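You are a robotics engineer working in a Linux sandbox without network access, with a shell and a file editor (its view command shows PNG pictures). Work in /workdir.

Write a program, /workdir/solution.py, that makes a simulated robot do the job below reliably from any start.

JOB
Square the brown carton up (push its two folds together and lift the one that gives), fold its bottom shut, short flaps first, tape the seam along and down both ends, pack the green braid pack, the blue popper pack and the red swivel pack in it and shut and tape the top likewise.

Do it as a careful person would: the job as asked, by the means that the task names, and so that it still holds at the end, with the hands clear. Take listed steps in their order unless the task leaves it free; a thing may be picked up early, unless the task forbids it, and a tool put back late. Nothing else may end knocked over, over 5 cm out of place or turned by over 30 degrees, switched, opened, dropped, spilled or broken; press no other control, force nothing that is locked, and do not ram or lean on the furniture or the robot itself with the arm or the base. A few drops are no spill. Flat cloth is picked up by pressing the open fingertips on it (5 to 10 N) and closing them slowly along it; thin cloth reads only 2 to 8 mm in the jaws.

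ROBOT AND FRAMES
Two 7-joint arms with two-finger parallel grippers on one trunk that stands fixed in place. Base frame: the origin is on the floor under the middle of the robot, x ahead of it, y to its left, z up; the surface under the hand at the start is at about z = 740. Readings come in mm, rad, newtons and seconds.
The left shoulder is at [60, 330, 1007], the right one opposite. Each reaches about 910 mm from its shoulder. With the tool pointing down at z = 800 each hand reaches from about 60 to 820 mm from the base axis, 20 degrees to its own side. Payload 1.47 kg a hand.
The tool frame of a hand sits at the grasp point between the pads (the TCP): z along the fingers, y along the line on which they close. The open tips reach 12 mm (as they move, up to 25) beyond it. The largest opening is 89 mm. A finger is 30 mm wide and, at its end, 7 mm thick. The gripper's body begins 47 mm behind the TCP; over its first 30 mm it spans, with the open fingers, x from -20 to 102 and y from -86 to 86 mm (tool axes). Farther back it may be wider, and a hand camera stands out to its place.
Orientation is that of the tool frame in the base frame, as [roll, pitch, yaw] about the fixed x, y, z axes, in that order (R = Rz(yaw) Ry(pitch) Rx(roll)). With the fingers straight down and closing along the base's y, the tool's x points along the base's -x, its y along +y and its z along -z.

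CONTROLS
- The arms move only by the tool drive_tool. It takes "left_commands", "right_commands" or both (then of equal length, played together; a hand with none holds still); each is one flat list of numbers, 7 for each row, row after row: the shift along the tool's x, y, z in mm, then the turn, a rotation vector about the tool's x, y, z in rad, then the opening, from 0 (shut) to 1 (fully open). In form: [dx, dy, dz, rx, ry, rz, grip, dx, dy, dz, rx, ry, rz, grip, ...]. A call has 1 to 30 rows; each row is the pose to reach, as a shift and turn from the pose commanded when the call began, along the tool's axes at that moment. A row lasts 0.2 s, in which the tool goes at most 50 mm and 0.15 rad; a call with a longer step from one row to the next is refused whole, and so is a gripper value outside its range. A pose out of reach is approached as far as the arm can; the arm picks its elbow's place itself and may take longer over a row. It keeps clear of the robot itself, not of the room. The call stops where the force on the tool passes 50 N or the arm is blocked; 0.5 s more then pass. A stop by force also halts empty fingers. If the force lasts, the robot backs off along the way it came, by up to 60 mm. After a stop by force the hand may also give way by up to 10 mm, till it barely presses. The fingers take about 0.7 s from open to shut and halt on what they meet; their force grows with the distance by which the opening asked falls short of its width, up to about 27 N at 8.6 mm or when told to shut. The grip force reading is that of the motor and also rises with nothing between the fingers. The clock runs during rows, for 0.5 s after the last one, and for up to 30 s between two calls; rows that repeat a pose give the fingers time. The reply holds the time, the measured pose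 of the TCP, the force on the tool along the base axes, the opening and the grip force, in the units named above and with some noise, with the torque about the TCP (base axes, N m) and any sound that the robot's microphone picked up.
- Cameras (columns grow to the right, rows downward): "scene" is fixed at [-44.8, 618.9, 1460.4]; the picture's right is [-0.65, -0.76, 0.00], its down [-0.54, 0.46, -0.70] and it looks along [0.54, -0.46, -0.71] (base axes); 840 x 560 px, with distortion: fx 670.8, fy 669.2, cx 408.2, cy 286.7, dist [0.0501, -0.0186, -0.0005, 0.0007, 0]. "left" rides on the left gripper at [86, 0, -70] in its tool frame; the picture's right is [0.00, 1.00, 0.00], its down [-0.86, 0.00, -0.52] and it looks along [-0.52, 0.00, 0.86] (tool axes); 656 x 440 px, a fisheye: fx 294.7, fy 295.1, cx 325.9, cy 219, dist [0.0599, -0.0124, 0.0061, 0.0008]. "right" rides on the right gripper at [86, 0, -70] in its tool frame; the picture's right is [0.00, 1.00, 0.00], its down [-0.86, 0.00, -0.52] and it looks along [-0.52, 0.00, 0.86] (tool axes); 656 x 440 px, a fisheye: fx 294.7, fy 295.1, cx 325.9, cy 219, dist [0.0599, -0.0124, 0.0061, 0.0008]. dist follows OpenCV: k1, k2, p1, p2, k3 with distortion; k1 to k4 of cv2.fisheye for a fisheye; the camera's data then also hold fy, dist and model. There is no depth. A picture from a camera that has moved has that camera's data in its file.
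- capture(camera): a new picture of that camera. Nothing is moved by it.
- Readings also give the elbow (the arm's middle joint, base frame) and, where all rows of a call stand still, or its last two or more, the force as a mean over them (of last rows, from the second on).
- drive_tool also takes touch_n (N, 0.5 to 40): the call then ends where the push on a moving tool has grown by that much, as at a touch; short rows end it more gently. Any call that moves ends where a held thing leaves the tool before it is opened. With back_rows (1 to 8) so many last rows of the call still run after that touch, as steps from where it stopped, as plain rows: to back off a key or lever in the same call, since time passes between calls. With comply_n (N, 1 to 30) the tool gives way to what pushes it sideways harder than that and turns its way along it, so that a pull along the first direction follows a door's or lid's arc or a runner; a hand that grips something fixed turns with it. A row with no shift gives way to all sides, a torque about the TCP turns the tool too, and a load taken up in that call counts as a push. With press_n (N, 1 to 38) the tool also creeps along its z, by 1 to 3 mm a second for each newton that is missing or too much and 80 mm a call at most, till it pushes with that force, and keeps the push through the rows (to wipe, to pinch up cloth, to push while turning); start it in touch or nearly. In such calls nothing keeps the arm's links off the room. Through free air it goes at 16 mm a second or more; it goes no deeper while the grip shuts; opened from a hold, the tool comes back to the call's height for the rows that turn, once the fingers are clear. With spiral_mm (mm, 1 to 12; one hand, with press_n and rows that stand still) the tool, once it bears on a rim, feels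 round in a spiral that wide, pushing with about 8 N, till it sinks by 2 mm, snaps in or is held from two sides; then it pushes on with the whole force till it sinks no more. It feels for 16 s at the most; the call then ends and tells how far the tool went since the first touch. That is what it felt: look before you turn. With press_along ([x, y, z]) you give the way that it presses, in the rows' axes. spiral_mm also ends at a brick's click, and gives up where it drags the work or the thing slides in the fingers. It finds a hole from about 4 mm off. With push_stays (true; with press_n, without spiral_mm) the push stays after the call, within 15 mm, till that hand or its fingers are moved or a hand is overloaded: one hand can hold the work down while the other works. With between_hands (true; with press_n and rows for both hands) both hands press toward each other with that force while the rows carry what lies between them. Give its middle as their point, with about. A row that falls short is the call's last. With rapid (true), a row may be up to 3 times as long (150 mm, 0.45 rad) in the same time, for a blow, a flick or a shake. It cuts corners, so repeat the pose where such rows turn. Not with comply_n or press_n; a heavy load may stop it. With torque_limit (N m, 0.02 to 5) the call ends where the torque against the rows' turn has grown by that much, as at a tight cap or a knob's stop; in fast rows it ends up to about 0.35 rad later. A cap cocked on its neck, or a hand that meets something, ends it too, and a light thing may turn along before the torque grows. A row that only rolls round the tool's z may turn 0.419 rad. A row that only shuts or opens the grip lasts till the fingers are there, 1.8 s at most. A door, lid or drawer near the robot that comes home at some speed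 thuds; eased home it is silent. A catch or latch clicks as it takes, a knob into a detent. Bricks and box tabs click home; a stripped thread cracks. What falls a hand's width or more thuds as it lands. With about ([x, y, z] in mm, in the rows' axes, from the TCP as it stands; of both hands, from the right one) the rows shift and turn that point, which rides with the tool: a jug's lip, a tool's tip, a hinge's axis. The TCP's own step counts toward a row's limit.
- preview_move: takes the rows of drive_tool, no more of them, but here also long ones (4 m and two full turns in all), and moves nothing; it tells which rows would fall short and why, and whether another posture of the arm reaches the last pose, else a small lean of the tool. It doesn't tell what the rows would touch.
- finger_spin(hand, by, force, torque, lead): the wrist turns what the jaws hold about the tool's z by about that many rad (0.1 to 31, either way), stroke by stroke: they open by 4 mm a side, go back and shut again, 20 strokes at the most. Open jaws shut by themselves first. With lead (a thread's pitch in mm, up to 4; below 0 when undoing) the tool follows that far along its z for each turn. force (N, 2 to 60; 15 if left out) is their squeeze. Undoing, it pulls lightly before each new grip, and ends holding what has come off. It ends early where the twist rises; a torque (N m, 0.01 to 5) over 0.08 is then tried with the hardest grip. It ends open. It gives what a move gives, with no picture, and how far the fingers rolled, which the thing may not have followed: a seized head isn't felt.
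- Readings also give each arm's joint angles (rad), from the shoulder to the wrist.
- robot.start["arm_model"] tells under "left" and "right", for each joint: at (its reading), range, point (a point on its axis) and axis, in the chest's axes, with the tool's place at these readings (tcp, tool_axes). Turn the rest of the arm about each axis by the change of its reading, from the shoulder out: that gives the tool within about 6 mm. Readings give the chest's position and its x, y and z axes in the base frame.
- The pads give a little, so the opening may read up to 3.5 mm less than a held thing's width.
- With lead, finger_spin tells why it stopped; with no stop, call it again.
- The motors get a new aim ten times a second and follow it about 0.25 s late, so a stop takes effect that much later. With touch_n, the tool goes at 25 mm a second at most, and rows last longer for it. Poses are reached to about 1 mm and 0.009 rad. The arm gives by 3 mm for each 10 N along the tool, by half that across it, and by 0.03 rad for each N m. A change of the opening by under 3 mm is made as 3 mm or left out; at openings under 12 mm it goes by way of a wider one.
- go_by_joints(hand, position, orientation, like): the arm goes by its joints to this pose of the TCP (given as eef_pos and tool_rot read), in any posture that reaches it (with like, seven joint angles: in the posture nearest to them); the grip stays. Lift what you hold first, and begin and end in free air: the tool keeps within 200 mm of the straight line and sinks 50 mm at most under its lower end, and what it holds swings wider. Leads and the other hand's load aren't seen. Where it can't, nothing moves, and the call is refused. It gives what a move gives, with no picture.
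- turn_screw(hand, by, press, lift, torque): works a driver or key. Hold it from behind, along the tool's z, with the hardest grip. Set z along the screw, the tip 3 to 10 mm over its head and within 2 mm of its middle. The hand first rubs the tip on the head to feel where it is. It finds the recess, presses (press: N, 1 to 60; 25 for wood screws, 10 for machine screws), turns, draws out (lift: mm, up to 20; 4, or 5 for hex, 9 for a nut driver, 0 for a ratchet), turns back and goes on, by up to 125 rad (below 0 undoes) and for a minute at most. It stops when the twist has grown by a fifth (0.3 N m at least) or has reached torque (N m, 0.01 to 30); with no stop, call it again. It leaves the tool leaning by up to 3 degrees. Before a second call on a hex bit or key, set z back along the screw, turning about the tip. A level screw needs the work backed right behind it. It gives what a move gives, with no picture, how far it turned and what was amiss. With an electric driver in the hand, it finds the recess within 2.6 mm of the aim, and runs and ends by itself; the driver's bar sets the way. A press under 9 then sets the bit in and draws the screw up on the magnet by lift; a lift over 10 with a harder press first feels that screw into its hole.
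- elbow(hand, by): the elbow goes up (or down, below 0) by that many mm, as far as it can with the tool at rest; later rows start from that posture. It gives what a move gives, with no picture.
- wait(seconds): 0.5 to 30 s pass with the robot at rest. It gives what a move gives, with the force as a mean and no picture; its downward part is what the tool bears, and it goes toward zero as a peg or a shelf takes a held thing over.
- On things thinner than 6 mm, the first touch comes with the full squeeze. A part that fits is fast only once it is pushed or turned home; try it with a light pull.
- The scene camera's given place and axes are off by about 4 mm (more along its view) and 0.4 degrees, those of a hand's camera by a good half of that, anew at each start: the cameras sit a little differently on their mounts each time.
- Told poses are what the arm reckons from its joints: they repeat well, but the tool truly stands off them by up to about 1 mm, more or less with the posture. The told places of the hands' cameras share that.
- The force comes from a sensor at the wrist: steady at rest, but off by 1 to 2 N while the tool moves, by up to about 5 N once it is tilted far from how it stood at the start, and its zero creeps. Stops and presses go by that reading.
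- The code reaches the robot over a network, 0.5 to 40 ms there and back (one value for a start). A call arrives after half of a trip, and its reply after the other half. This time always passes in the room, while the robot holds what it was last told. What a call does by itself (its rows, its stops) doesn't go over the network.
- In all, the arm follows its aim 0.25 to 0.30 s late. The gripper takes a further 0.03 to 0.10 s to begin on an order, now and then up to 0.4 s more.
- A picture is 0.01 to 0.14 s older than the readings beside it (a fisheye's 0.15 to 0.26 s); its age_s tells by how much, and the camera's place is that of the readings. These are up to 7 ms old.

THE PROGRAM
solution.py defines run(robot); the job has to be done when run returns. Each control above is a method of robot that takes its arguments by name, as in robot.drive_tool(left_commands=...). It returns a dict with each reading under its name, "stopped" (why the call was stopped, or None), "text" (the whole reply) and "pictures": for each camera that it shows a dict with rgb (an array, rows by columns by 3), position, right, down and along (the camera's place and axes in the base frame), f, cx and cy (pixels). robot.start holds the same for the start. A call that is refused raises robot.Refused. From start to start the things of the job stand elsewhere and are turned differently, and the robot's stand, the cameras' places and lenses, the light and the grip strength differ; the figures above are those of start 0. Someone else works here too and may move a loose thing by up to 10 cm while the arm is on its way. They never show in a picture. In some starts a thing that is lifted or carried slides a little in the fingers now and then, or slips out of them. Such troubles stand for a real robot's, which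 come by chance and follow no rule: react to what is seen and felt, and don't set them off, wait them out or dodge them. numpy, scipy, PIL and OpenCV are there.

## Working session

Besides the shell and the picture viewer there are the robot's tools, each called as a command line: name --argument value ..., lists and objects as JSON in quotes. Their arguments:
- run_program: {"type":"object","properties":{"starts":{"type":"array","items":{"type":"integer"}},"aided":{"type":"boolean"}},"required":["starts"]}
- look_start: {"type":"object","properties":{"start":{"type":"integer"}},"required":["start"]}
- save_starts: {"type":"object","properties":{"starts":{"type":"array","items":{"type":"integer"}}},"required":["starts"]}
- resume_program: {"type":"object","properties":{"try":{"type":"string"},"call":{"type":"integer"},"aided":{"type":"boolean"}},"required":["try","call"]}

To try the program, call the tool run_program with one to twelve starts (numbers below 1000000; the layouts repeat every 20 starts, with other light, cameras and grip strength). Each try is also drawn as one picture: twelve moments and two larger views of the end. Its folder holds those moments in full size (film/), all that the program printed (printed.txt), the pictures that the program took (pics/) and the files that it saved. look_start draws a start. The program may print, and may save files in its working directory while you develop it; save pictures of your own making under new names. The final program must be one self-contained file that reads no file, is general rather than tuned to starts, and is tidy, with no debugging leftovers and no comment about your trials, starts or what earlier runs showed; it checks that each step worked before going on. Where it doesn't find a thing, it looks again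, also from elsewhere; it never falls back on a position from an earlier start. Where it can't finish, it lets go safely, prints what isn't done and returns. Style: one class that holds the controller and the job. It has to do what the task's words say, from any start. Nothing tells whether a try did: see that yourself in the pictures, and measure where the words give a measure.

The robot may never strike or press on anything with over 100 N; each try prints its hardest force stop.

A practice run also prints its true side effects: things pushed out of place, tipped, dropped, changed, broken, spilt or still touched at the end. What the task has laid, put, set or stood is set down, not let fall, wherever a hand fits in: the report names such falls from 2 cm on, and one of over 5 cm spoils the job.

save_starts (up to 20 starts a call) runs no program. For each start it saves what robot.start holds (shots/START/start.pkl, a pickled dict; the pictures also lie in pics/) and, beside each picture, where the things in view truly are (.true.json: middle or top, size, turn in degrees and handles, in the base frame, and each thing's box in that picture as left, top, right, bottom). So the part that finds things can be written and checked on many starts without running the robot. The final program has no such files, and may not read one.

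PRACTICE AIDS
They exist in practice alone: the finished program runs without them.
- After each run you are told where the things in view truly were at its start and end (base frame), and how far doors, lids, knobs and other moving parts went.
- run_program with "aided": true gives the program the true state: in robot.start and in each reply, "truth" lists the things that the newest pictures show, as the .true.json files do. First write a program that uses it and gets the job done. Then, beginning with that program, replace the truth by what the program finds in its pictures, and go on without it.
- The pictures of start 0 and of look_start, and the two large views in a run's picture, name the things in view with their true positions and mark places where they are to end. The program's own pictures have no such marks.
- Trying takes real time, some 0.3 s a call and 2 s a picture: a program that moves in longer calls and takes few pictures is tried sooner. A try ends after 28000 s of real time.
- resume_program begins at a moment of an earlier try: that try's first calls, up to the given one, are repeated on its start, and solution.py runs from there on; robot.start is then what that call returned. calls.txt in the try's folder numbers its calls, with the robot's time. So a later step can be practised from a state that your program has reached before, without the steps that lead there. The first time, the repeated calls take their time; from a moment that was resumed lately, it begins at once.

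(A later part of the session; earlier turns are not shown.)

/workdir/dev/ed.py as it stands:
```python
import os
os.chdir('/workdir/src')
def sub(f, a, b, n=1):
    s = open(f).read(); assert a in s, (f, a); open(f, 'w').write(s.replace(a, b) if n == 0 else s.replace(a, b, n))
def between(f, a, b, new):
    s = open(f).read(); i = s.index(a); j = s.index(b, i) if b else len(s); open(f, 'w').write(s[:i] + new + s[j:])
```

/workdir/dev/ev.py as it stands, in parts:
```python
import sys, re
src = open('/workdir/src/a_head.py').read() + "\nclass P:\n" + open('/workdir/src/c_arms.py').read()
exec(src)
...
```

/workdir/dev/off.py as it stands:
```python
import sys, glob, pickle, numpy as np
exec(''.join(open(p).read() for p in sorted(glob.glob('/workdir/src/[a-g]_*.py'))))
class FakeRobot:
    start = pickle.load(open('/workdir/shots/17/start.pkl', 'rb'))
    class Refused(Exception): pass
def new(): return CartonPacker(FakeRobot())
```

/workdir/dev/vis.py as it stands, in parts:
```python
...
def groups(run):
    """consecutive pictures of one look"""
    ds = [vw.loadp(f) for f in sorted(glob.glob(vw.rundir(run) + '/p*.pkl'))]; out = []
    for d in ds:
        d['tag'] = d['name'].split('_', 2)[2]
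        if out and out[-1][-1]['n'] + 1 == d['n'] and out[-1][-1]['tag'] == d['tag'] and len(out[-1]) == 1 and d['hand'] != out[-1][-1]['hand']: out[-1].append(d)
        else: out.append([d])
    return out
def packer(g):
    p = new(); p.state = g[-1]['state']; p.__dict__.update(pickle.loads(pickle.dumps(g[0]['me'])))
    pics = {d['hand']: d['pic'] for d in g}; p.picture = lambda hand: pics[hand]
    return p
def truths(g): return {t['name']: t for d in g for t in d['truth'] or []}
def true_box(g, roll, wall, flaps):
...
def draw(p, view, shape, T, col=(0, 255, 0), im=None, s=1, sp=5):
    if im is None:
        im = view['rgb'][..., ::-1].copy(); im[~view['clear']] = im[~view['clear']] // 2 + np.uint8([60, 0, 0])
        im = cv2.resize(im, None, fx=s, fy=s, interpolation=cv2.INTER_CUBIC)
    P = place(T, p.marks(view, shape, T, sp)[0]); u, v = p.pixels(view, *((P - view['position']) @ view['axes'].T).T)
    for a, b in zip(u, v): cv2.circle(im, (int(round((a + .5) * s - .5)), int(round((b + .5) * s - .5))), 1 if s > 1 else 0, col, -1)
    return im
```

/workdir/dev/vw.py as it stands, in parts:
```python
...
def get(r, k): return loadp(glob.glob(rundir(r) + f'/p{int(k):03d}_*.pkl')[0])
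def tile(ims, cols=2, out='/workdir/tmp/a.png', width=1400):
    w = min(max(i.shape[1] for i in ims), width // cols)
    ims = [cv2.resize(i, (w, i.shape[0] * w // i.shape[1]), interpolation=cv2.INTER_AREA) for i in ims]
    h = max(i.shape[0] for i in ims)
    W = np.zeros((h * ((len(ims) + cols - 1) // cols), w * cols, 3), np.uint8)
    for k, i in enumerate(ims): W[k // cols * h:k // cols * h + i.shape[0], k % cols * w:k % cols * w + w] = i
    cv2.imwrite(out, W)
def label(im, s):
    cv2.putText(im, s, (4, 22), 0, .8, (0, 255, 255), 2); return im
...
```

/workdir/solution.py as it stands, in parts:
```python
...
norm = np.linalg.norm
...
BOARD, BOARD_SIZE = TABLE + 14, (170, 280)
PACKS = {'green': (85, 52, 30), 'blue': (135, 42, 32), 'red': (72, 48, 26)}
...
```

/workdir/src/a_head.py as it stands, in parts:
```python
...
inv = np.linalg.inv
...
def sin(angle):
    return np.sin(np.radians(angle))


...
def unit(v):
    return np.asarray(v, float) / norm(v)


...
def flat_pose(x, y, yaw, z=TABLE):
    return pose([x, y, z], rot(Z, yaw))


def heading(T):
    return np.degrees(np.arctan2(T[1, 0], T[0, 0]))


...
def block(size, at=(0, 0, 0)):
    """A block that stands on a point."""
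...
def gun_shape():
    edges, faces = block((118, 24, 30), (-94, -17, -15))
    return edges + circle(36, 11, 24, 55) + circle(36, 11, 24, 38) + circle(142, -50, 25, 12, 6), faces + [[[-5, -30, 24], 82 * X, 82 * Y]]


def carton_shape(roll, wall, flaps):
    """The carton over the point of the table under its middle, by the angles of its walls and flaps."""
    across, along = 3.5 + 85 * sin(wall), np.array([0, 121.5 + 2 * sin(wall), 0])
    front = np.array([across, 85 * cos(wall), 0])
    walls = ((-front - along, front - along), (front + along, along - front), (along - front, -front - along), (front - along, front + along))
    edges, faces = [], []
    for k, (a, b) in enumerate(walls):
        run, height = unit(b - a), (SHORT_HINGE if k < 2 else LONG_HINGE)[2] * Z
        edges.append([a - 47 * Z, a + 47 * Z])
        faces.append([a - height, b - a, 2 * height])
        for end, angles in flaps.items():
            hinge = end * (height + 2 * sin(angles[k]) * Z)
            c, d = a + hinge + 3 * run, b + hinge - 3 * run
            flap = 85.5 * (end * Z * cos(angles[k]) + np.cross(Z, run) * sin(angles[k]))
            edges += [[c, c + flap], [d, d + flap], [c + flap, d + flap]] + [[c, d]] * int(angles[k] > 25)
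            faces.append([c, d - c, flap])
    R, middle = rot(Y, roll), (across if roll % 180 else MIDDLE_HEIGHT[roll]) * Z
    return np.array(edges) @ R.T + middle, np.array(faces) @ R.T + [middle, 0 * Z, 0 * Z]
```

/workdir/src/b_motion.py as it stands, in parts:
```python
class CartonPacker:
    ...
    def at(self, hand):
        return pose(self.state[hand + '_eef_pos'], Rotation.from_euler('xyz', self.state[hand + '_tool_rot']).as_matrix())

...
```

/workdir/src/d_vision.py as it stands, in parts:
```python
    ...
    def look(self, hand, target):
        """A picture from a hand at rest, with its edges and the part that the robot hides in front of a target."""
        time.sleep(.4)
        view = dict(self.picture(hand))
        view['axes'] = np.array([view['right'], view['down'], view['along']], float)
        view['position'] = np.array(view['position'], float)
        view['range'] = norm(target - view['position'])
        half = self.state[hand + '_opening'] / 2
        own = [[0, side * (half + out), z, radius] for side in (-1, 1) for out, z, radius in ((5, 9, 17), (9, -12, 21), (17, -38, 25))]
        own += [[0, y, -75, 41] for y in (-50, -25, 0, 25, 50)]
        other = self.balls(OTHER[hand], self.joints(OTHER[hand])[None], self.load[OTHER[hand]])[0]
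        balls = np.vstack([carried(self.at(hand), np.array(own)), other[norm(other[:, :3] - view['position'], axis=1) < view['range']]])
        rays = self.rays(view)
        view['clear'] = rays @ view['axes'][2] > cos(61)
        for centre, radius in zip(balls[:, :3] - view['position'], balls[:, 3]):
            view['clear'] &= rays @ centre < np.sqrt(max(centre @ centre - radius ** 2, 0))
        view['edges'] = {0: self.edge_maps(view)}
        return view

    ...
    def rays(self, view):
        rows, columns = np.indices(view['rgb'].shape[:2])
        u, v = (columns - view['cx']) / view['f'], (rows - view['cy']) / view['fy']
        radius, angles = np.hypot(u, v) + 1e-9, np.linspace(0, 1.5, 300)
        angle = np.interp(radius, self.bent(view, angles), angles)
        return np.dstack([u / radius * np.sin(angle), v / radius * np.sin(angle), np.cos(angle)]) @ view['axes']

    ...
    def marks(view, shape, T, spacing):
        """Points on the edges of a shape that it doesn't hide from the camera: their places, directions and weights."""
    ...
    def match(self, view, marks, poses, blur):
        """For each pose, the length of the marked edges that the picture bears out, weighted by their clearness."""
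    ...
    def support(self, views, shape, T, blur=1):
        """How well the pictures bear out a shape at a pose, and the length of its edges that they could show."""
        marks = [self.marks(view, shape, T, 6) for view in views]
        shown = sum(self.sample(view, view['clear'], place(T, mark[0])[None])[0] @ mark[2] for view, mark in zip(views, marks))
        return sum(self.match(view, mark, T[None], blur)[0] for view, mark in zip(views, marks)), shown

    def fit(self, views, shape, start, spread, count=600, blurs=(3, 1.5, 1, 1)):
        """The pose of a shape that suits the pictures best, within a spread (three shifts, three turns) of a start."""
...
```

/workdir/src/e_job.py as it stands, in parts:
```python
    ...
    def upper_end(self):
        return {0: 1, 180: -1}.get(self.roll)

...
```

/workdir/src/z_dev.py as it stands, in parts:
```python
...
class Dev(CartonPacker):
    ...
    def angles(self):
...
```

View /workdir/tmp/a.png

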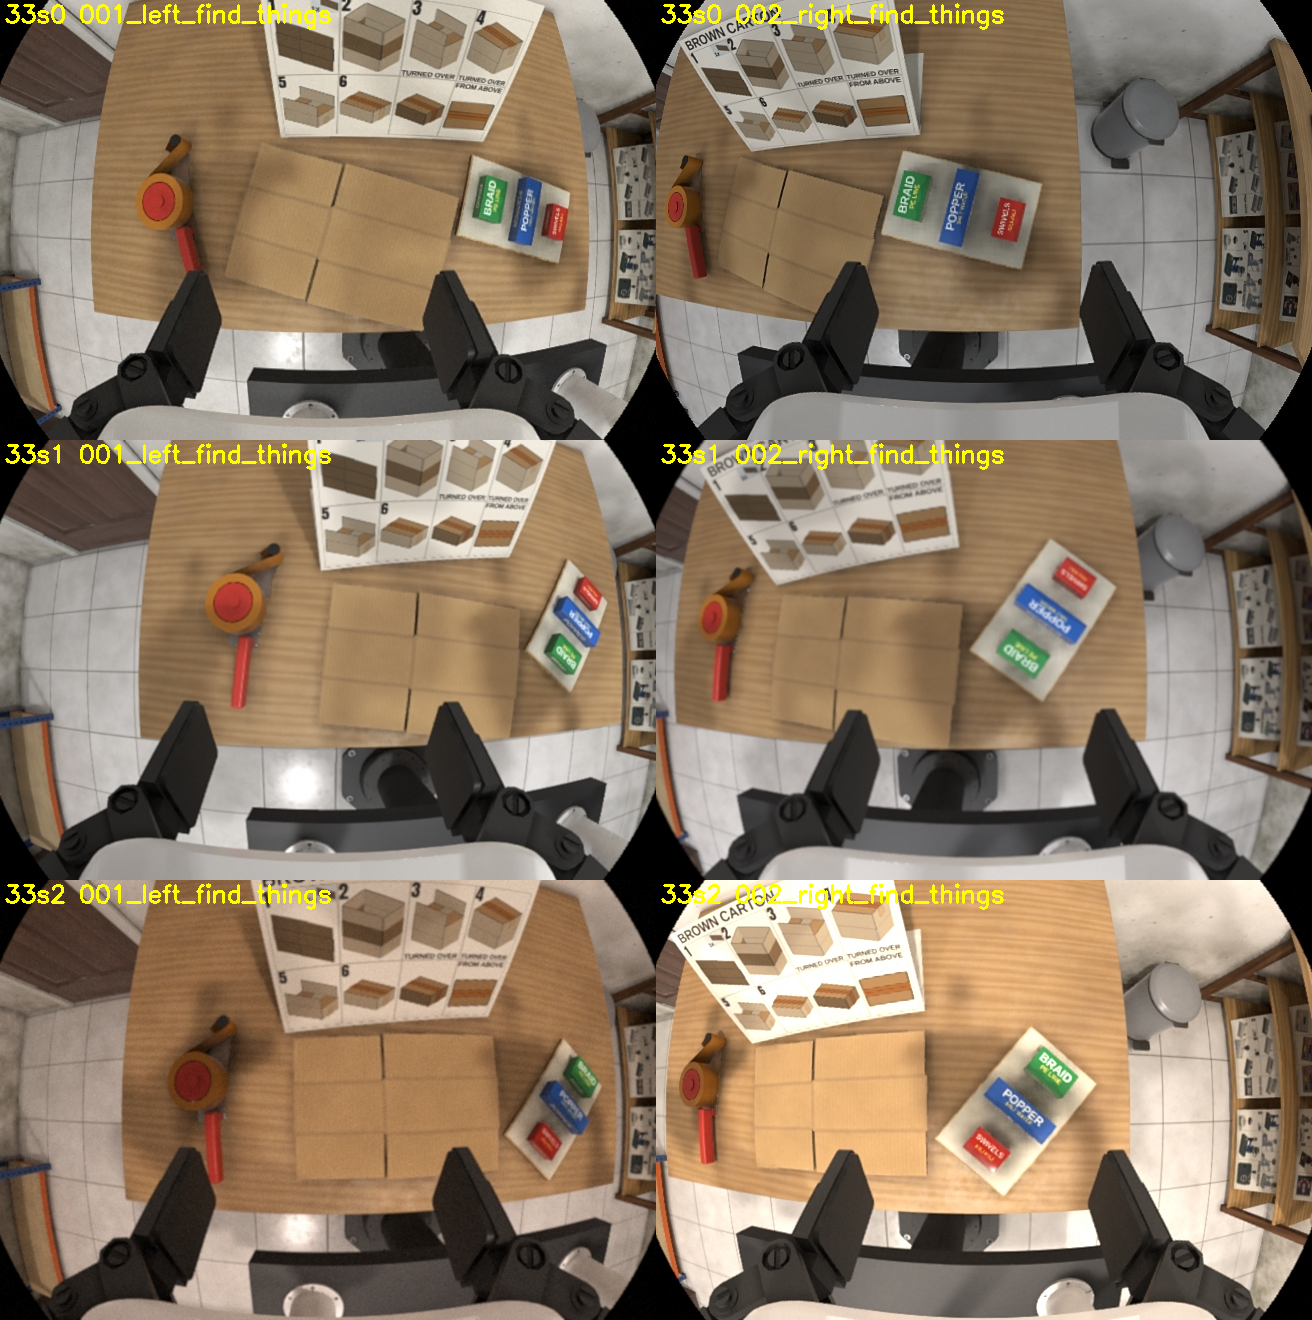

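```bash
cd /workdir/dev; cat > e1.py <<'E'
from ed import *
sub('d_vision.py', "((5, 9, 17), (9, -12, 21), (17, -38, 25))", "((4, 16, 16), (5, 0, 17), (9, -18, 20), (17, -42, 24))")
sub('a_head.py', "hinge = end * (height + 2 * sin(angles[k]) * Z)", "hinge = end * (height + 1.5 * sin(angles[k]) * Z)")
sub('a_head.py', "flap = 85.5 * (end", "flap = (85.5 + 2 * sin(angles[k])) * (end")
E
python3 e1.py; cat > t1.py <<'E'
from vis import *
import sys
for run in sys.argv[1:]:
  for g in groups(run):
    if g[0]['tag'] != 'find_box': continue
    p = packer(g); T, wall, flaps = true_box(g, p.roll, 90 + p.shear, p.flaps)
    if T is None: continue
    t0 = time.time()
    views = [p.look(d['hand'], p.box[:3, 3] + 130 * Z) for d in g]; t1 = time.time()
    shape = carton_shape(p.roll, 90 + p.shear, p.flaps)
    rng = np.random.default_rng(g[0]['n']); start = T @ flat_pose(*rng.uniform(-70, 70, 2), rng.uniform(-15, 15), 0)
    F = p.fit(views, shape, start, (110, 110, 0, 0, 0, 25), 20000, (6, 3, 1.5, 1, 1)); t2 = time.time()
    s, n = p.support(views, shape, F); st, nt = p.support(views, carton_shape(p.roll, wall, flaps), T)
    e = inv(T) @ F; up = p.upper_end() or 1
    print(g[0]['name'][:9], len(g), g[0]['who'][-5][:12].ljust(12), 'r%3d' % p.roll, 'err %5.1f %5.1f %5.1f' % (*e[:2, 3], heading(e)), 'sup %.3f/%.3f n %4d' % (s / n, st / nt, n), 'w%.0f' % wall, p.flaps[up].round().astype(int).tolist(), flaps[up].round().astype(int).tolist(), '%.1f %.1f' % (t1 - t0, t2 - t1))
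E
python3 t1.py 33s0 33s5
```

```text
33s0 005_ 2 square       r 90 err  -0.0   1.3  -0.9 sup 0.153/0.144 n 2277 w90 [0, 0, 0, 0] [0, 0, 0, 0] 0.7 0.6
33s0 007_ 2 carry        r 90 err   0.2  -1.6   1.8 sup 0.187/0.171 n 2326 w90 [0, 0, 0, 0] [0, 0, 0, 0] 0.7 0.6
33s0 009_ 2 carry        r180 err  -1.6   0.6  -0.1 sup 0.110/0.109 n 3699 w89 [0, 0, 0, 0] [0, 0, 0, 0] 0.6 0.7
33s0 011_ 2 fold_short_f r180 err  -2.6  -4.1  -1.2 sup 0.139/0.095 n 2487 w89 [0, 0, 0, 0] [0, 0, 0, 0] 0.7 0.7
33s0 013_ 2 fold         r180 err  -2.7   1.1   0.3 sup 0.103/0.098 n 3827 w89 [74, 74, 0, 0] [73, 72, 0, 0] 0.7 0.6
33s0 015_ 2 fold_long_fl r180 err  -0.3   0.4  -0.2 sup 0.166/0.154 n 3155 w89 [73, 72, 0, 0] [73, 72, 0, 0] 0.6 0.7
33s0 017_ 2 fold_long_fl r180 err   2.7   3.4   0.2 sup 0.087/0.144 n 2616 w88 [90, 90, 0, 0] [89, 86, 51, 2] 0.6 0.7
33s0 019_ 2 fold         r180 err  -3.0   3.6  -0.1 sup 0.093/0.107 n 3351 w88 [90, 90, 50, 50] [89, 89, 53, 51] 0.6 0.7
33s0 021_ 2 carry        r180 err  -0.6  -1.4   1.1 sup 0.176/0.151 n 2835 w88 [89, 89, 53, 51] [89, 89, 53, 51] 0.7 0.7
33s0 023_ 2 carry        r180 err   0.6   2.0   0.7 sup 0.153/0.138 n 3148 w89 [89, 89, 53, 51] [88, 88, 52, 50] 0.7 0.6
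33s0 029_ 1 approach     r180 err   3.9  -0.8   0.4 sup 0.171/0.065 n 1251 w89 [88, 88, 52, 50] [88, 88, 52, 50] 0.3 0.4
33s0 030_ 1 tape         r180 err  -5.5   2.9   0.9 sup 0.178/0.061 n 1298 w90 [90, 90, 90, 90] [90, 90, 90, 90] 0.4 0.4
33s0 031_ 1 approach     r180 err  -1.4   3.0   0.9 sup 0.196/0.141 n 1353 w90 [90, 90, 90, 90] [90, 90, 90, 90] 0.3 0.4
33s0 033_ 1 tape         r180 err -29.2   5.7   1.2 sup 0.200/-0.024 n 1372 w90 [90, 90, 90, 90] [90, 90, 90, 90] 0.3 0.3
33s0 036_ 2 tape         r180 err   2.9   0.2   0.5 sup 0.117/0.095 n 3103 w90 [90, 90, 90, 90] [90, 90, 90, 90] 0.7 0.6
33s0 038_ 2 carry        r180 err  -1.7  -3.3   0.3 sup 0.179/0.138 n 2411 w90 [90, 90, 90, 90] [90, 90, 90, 90] 0.7 0.7
33s0 040_ 2 carry        r270 err  -3.5   4.4   1.1 sup 0.175/0.117 n 1615 w90 [0, 0, 1, 1] [0, 0, 1, 1] 0.7 0.6
33s0 042_ 2 carry        r270 err   0.7  -1.9   1.8 sup 0.184/0.151 n 2032 w90 [0, 0, 1, 1] [0, 0, 1, 1] 0.6 0.6
33s0 044_ 2 carry        r  0 err  -0.8   2.2   1.7 sup 0.117/0.087 n 4496 w90 [0, 0, 1, 1] [0, 0, 1, 1] 0.6 0.7
33s5 005_ 2 square       r 90 err  -1.2  -9.2   0.5 sup 0.152/0.088 n 2162 w89 [0, 0, 0, 0] [0, 0, 0, 0] 0.7 0.6
33s5 007_ 2 carry        r 90 err   1.6   2.7   1.4 sup 0.131/0.099 n 2346 w89 [0, 0, 0, 0] [0, 0, 0, 0] 0.6 0.6
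33s5 009_ 2 carry        r180 err   6.0  -8.0  -0.4 sup 0.083/0.051 n 3747 w90 [0, 0, 0, 0] [0, 0, 0, 0] 0.6 0.6
33s5 011_ 2 fold_short_f r180 err  -2.2  -1.9  -0.6 sup 0.157/0.123 n 2498 w90 [0, 0, 0, 0] [0, 0, 0, 0] 0.6 0.7
33s5 013_ 2 fold         r180 err   4.3  -5.7   0.5 sup 0.083/0.045 n 3739 w90 [74, 74, 0, 0] [73, 73, 0, 0] 0.6 0.6
33s5 015_ 2 fold_long_fl r180 err   3.9  -0.2   0.2 sup 0.140/0.099 n 3178 w90 [73, 73, 0, 0] [73, 73, 0, 0] 0.6 0.7
33s5 017_ 2 fold_long_fl r180 err   3.6   0.4   0.4 sup 0.132/0.100 n 2624 w88 [90, 90, 0, 0] [89, 86, 51, 1] 0.6 0.7
33s5 019_ 2 fold         r180 err   3.6  -4.4   1.4 sup 0.101/0.060 n 3247 w88 [90, 90, 50, 50] [89, 89, 53, 51] 0.6 0.6
33s5 021_ 2 carry        r180 err  -1.4  -0.2  -0.2 sup 0.131/0.124 n 2863 w88 [89, 89, 53, 51] [89, 89, 53, 51] 0.6 0.7
33s5 023_ 2 carry        r180 err   3.5  -6.2   0.5 sup 0.160/0.062 n 3131 w90 [89, 89, 53, 51] [88, 87, 52, 50] 0.6 0.6
33s5 029_ 1 approach     r180 err 167.3   6.7  20.1 sup 0.079/0.053 n 1653 w90 [88, 87, 52, 50] [88, 87, 52, 50] 0.3 0.4
33s5 030_ 1 tape         r180 err   2.6   4.1   0.0 sup 0.114/0.078 n 1300 w90 [90, 90, 90, 90] [90, 90, 90, 90] 0.3 0.3
33s5 031_ 1 approach     r180 err   3.9   2.6  -1.2 sup 0.133/0.087 n 1354 w90 [90, 90, 90, 90] [90, 90, 90, 90] 0.3 0.4
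33s5 033_ 1 tape         r180 err -24.6   4.8   0.6 sup 0.195/0.051 n 1343 w90 [90, 90, 90, 90] [90, 90, 90, 90] 0.3 0.3
33s5 036_ 2 tape         r180 err -20.1   4.3  -0.7 sup 0.106/0.036 n 2733 w90 [90, 90, 90, 90] [90, 90, 90, 90] 0.6 0.7
33s5 038_ 2 carry        r180 err  -0.2  -2.7  -0.9 sup 0.156/0.134 n 2357 w90 [90, 90, 90, 90] [90, 90, 90, 90] 0.6 0.7
33s5 040_ 2 carry        r180 err  -0.9  -1.8  -1.5 sup 0.163/0.141 n 2370 w90 [90, 90, 90, 90] [90, 90, 90, 90] 0.6 0.6
33s5 042_ 2 carry        r270 err   2.2  -7.7   0.4 sup 0.165/0.076 n 1617 w90 [0, 0, 2, 0] [0, 0, 1, 0] 0.6 0.6
33s5 044_ 2 carry        r270 err   1.8   2.3   1.2 sup 0.152/0.114 n 2031 w90 [0, 0, 1, 0] [0, 0, 1, 0] 0.6 0.6
33s5 046_ 2 carry        r  0 err   3.8  -5.7   0.2 sup 0.085/0.050 n 4488 w90 [0, 0, 1, 0] [0, 0, 1, 0] 0.6 0.6
```

```bash
cd /workdir/dev; cat > t2.py <<'E'
from vis import *
import sys
ims = []
for a in sys.argv[1:]:
  run, k = a.split(':')
  for g in groups(run):
    if int(g[0]['name'].split()[1][:3]) != int(k): continue
    p = packer(g); T, wall, flaps = true_box(g, p.roll, 90 + p.shear, p.flaps)
    views = [p.look(d['hand'], p.box[:3, 3] + 130 * Z) for d in g]
    shape = carton_shape(p.roll, 90 + p.shear, p.flaps)
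    rng = np.random.default_rng(g[0]['n']); start = T @ flat_pose(*rng.uniform(-70, 70, 2), rng.uniform(-15, 15), 0)
    F = p.fit(views, shape, start, (110, 110, 0, 0, 0, 25), 20000, (6, 3, 1.5, 1, 1))
    for v, d in zip(views, g):
        im = draw(p, v, carton_shape(p.roll, wall, flaps), T, s=1, sp=3); im = draw(p, v, shape, F, (0, 0, 255), im, s=1, sp=3); ims.append(vw.label(im, d['name'][:9] + ' age %.2f' % v['age_s']))
vw.tile(ims, 2)
E
python3 t2.py 33s5:29 33s0:33 33s5:36 33s5:5
```

```text
(no output)
```

View /workdir/tmp/a.png

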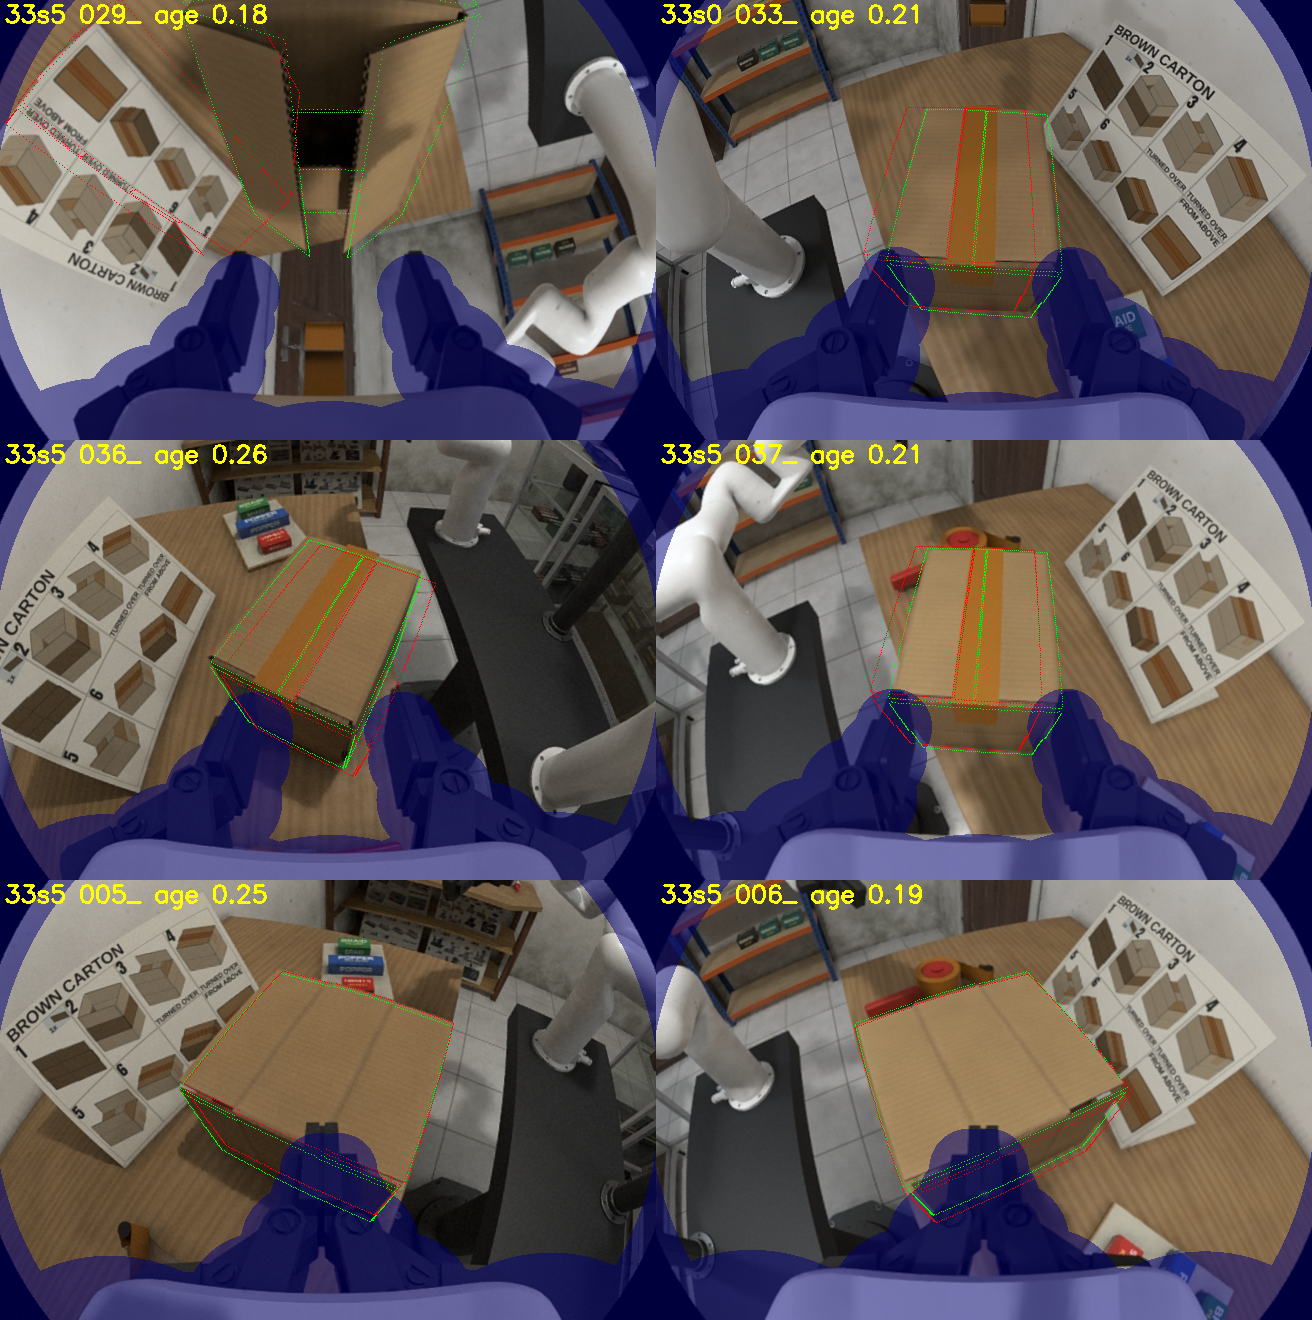

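```bash
cd /workdir/dev; cat > t3.py <<'E'
from vis import *
import sys
from scipy.optimize import minimize
def mounted(view, d):
    v = dict(view); R = Rotation.from_rotvec(np.radians(d[3:])).as_matrix()
    v['position'] = view['position'] + d[:3] @ view['axes']; v['axes'] = R.T @ view['axes']; return v
for run in sys.argv[1:]:
  items = {'left': [], 'right': []}
  for g in groups(run):
    if g[0]['tag'] != 'find_box': continue
    p = packer(g); T, wall, flaps = true_box(g, p.roll, 90 + p.shear, p.flaps)
    if T is None or (p.roll == 180 and flaps[-1].min() > 85): continue
    shape = carton_shape(p.roll, wall, flaps); out = []
    for d in g:
        v = p.look(d['hand'], p.box[:3, 3] + 130 * Z); items[d['hand']].append((v, shape, T, p.marks(v, shape, T, 4)))
        F = p.fit([v], shape, T, (10, 10, 0, 0, 0, 3), 600, (2, 1, 1)); e = inv(T) @ F
        out.append('%s %5.1f %5.1f %5.1f' % (d['hand'][0], *e[:2, 3], heading(e)))
    print(g[0]['name'][:9], g[0]['who'][-5][:12].ljust(12), *out)
  for hand, it in items.items():
    def score(d, blur): return -sum(p.match(mounted(v, d), m, T[None], blur)[0] for v, s, T, m in it)
    best = np.zeros(6); rng = np.random.default_rng(0)
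    for blur, sd in ((3, 1.5), (2, 1), (1, .5), (1, .25)):
        b = score(best, blur)
        for k in range(250):
            d = best + rng.normal(0, sd, 6) * [1, 1, 1, .15, .15, .15] * (rng.random(6) < .5); s = score(d, blur)
            if s < b: b, best = s, d
    print(run, hand, best.round(2), round(score(np.zeros(6), 1)), round(b))
E
python3 t3.py 33s5 33s0
```

```text
33s5 005_ square       l  10.5  -7.5   0.4 r  -2.1   1.8   1.5
33s5 007_ carry        l   0.3   2.8   1.0 r  -3.7  -5.6   0.5
33s5 009_ carry        l   6.2  -8.2  -0.6 r  -3.0   4.1  -2.2
33s5 011_ fold_short_f l  -1.4  -1.1   0.0 r   8.8  -3.6  -1.1
33s5 013_ fold         l   4.5  -6.3   0.4 r  -2.4   3.8   0.0
33s5 015_ fold_long_fl l   4.7   0.3   0.3 r  -1.8  -0.3  -0.1
33s5 017_ fold_long_fl l   4.0   1.2   0.5 r   0.5  -4.0  -0.4
33s5 019_ fold         l   5.1  -5.8   0.9 r   1.0   5.0  -0.0
33s5 021_ carry        l  -1.8   4.7  -0.3 r  -2.7  -3.1   0.1
33s5 023_ carry        l   5.1  -6.8   0.6 r   1.6   3.6   0.3
33s5 029_ approach     r   7.9  -2.6  -0.2
33s5 042_ carry        l   3.1  -8.1   0.1 r   0.2   3.9  -0.6
33s5 044_ carry        l   1.3   3.5   0.9 r  -0.9   2.8   3.8
33s5 046_ carry        l   5.4  -7.0  -0.1 r  -0.1   5.2  -0.2
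33s5 left [ 1.38  0.42  0.64 -0.71  0.    0.25] -1174 -3601
33s5 right [ 0.29  3.35 -8.41  0.04  0.04  0.16] -1882 -3390
33s0 005_ square       l   1.8   1.1  -0.3 r  -3.3   0.2   0.5
33s0 007_ carry        l   0.0  -2.3   2.0 r   1.7  -0.0   0.5
33s0 009_ carry        l   2.9  -3.2  -0.4 r  -0.9   2.5  -0.1
33s0 011_ fold_short_f l  -2.7  -9.0  -0.4 r   2.5  -2.3   0.3
33s0 013_ fold         l   3.2  -1.1  -0.5 r  -3.5   3.4   0.4
33s0 015_ fold_long_fl l  -1.0  -1.5  -0.4 r  -3.0   1.7  -0.0
33s0 017_ fold_long_fl l  -1.4   1.4   0.5 r   0.8   2.1  -0.1
33s0 019_ fold         l   2.5  -0.5   1.2 r  -2.6   4.7   0.6
33s0 021_ carry        l  -2.7  -2.1   0.0 r   3.2   0.4   0.4
33s0 023_ carry        l   2.3   0.0   0.8 r  -4.1   3.7   0.1
33s0 029_ approach     r   4.0  -0.8   0.3
33s0 040_ carry        l  -1.0   1.4  -0.2 r  -5.1   5.0   1.1
33s0 042_ carry        l  -2.1  -4.5   0.3 r   0.3   0.7   2.1
33s0 044_ carry        l   5.2  -2.1  -0.6 r  -0.7   6.7   1.7
33s0 left [ 2.44 -3.46 -4.77 -0.47 -0.13  0.43] -2734 -3424
33s0 right [-1.59  1.7  -3.28  0.03  0.7   0.33] -2022 -3524
```

```bash
cd /workdir/dev; cat > t4.py <<'E'
from vis import *
import sys
print(cv2.__version__)
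def mounted(view, d):
    v = dict(view); R = Rotation.from_rotvec(np.radians(d[3:])).as_matrix()
    v['position'] = view['position'] + d[:3] @ view['axes']; v['axes'] = R.T @ view['axes']; return v
sift = cv2.SIFT_create(1200, contrastThreshold=.015)
def feats(p, v):
    k, des = sift.detectAndCompute(cv2.cvtColor(v['rgb'], cv2.COLOR_RGB2GRAY), v['clear'].astype(np.uint8))
    pts = np.float32([q.pt for q in k]) + OFF
    v['spots'] = cv2.remap((p.rays(v) @ v['axes'].T).astype(np.float32), pts[None, :, 0], pts[None, :, 1], cv2.INTER_LINEAR)[0].astype(float); v['des'] = des
def calib(views):
    pairs = []
    for a, b in itertools.combinations(views, 2):
        if norm(a['position'] - b['position']) < 60: continue
        m = [x for x, y in cv2.BFMatcher().knnMatch(a['des'], b['des'], 2) if x.distance < .8 * y.distance]
        if len(m) > 15: pairs.append([a, b, a['spots'][[x.queryIdx for x in m]], b['spots'][[x.trainIdx for x in m]]])
    def res(x, pr):
        a, b, A, B = pr; a, b = (mounted(v, x[:6] if v['hand'] == 'left' else x[6:]) for v in (a, b))
        A, B, d = A @ a['axes'], B @ b['axes'], unit(b['position'] - a['position'])
        return np.cross(A, B) @ d / np.sqrt(2 - (A @ d) ** 2 - (B @ d) ** 2)
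    x = np.zeros(12); sd = np.tile([2.5, 2.5, 5, .3, .3, .3], 2)
    for pr in pairs:
        k = abs(res(x, pr)) < .025; pr[2], pr[3] = pr[2][k], pr[3][k]
    pairs = [pr for pr in pairs if len(pr[2]) > 15]
    for sc in (.005, .0015):
        x = least_squares(lambda x: np.concatenate([res(x, pr) / sc for pr in pairs] + [x / sd]), x, loss='cauchy', x_scale=sd).x
    r = np.concatenate([res(x, pr) for pr in pairs]); r0 = np.concatenate([res(0 * x, pr) for pr in pairs])
    print(len(pairs), 'pairs', len(r), 'med px %.2f -> %.2f' % (np.median(abs(r0)) * 295, np.median(abs(r)) * 295), x.round(2).tolist())
    return x
if __name__ == '__main__':
 for run in sys.argv[1:]:
  for OFF in (0, -.25):
    views = []
    for g in groups(run):
        p = packer(g)
        for d in g:
            v = p.look(d['hand'], np.array([450, 100, 800.])); v['hand'] = d['hand']; del v['edges']; feats(p, v); views.append(v)
    for k in range(3): calib(views[:2] + views[2 + k::3])
E
python3 t4.py 33s5 33s0
```

```text
4.12.0
119 pairs 12914 med px 1.80 -> 0.39 [3.56, 3.5, 2.96, -0.32, -0.28, 0.08, -0.49, 0.82, -10.44, -0.33, 0.2, -0.02]/workdir/dev/t4.py:21: RuntimeWarning: invalid value encountered in sqrt
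  return np.cross(A, B) @ d / np.sqrt(2 - (A @ d) ** 2 - (B @ d) ** 2)
Traceback (most recent call last):
  File "/workdir/dev/t4.py", line 39, in <module>
    for k in range(3): calib(views[:2] + views[2 + k::3])
                       ~~~~~^^^^^^^^^^^^^^^^^^^^^^^^^^^^^
  File "/workdir/dev/t4.py", line 27, in calib
    x = least_squares(lambda x: np.concatenate([res(x, pr) / sc for pr in pairs] + [x / sd]), x, loss='cauchy', x_scale=sd).x
        ~~~~~~~~~~~~~^^^^^^^^^^^^^^^^^^^^^^^^^^^^^^^^^^^^^^^^^^^^^^^^^^^^^^^^^^^^^^^^^^^^^^^^^^^^^^^^^^^^^^^^^^^^^^^^^^^^^^
ValueError: array must not contain infs or NaNs
```

```bash
cd /workdir/dev; cat > t5.py <<'E'
from vis import *
ims = []
for run, k in (('33s0', 25), ('33s0', 26), ('33s0', 27), ('33s5', 32), ('33s0', 46), ('33s0', 47)):
    g = [vw.get(run, k)]; p = packer(g); t = truths(g)
    v = p.look(g[0]['hand'], p.at(g[0]['hand'])[:3, 3])
    if 'gun' in g[0]['name']:
        c = t['red tape gun']; T = flat_pose(*c['centre'][:2], c['yaw'], c['centre'][2]) if p.gun is not None else p.at('left') @ inv(p.gun_grasp)
        im = draw(p, v, gun_shape(), T, sp=3)
    else:
        im = None
        for col, n in (('green', 'green braid pack'), ('blue', 'blue popper pack'), ('red', 'red swivel pack')):
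            if n in t: c = t[n]; im = draw(p, v, block(PACKS[col]), flat_pose(*c['centre'][:2], c['yaw'], BOARD), im=im, sp=3)
    ims.append(im)
print({k: x for k, x in v.items() if k not in ('rgb', 'clear', 'edges')}); print(t.keys())
vw.tile(ims, 2)
E
python3 t5.py
```

```text
{'position': array([640. , -52.3, 895. ]), 'right': array([-0.2395, -0.9708,  0.0012]), 'down': array([-0.8291,  0.2052,  0.5201]), 'along': array([-0.5051,  0.1236, -0.8541]), 'f': 294.7, 'cx': 325.9, 'cy': 219.0, 'fy': 295.1, 'dist': array([ 0.0599, -0.0124,  0.0061,  0.0008]), 'model': 'fisheye', 'age_s': 0.195, 'axes': array([[-0.2395, -0.9708,  0.0012],
       [-0.8291,  0.2052,  0.5201],
       [-0.5051,  0.1236, -0.8541]]), 'range': np.float64(109.81721176573373)}
dict_keys(['brown carton', 'green braid pack', 'brown carton inside', 'blue popper pack', 'red swivel pack', 'order board', 'brown carton right wall', 'brown carton right top flap', 'brown carton right bottom flap', 'brown carton left top flap', 'brown carton front top flap', 'brown carton front bottom flap', 'brown carton back top flap', 'carton leaflet', 'brown carton back bottom flap', 'brown carton left wall'])
```

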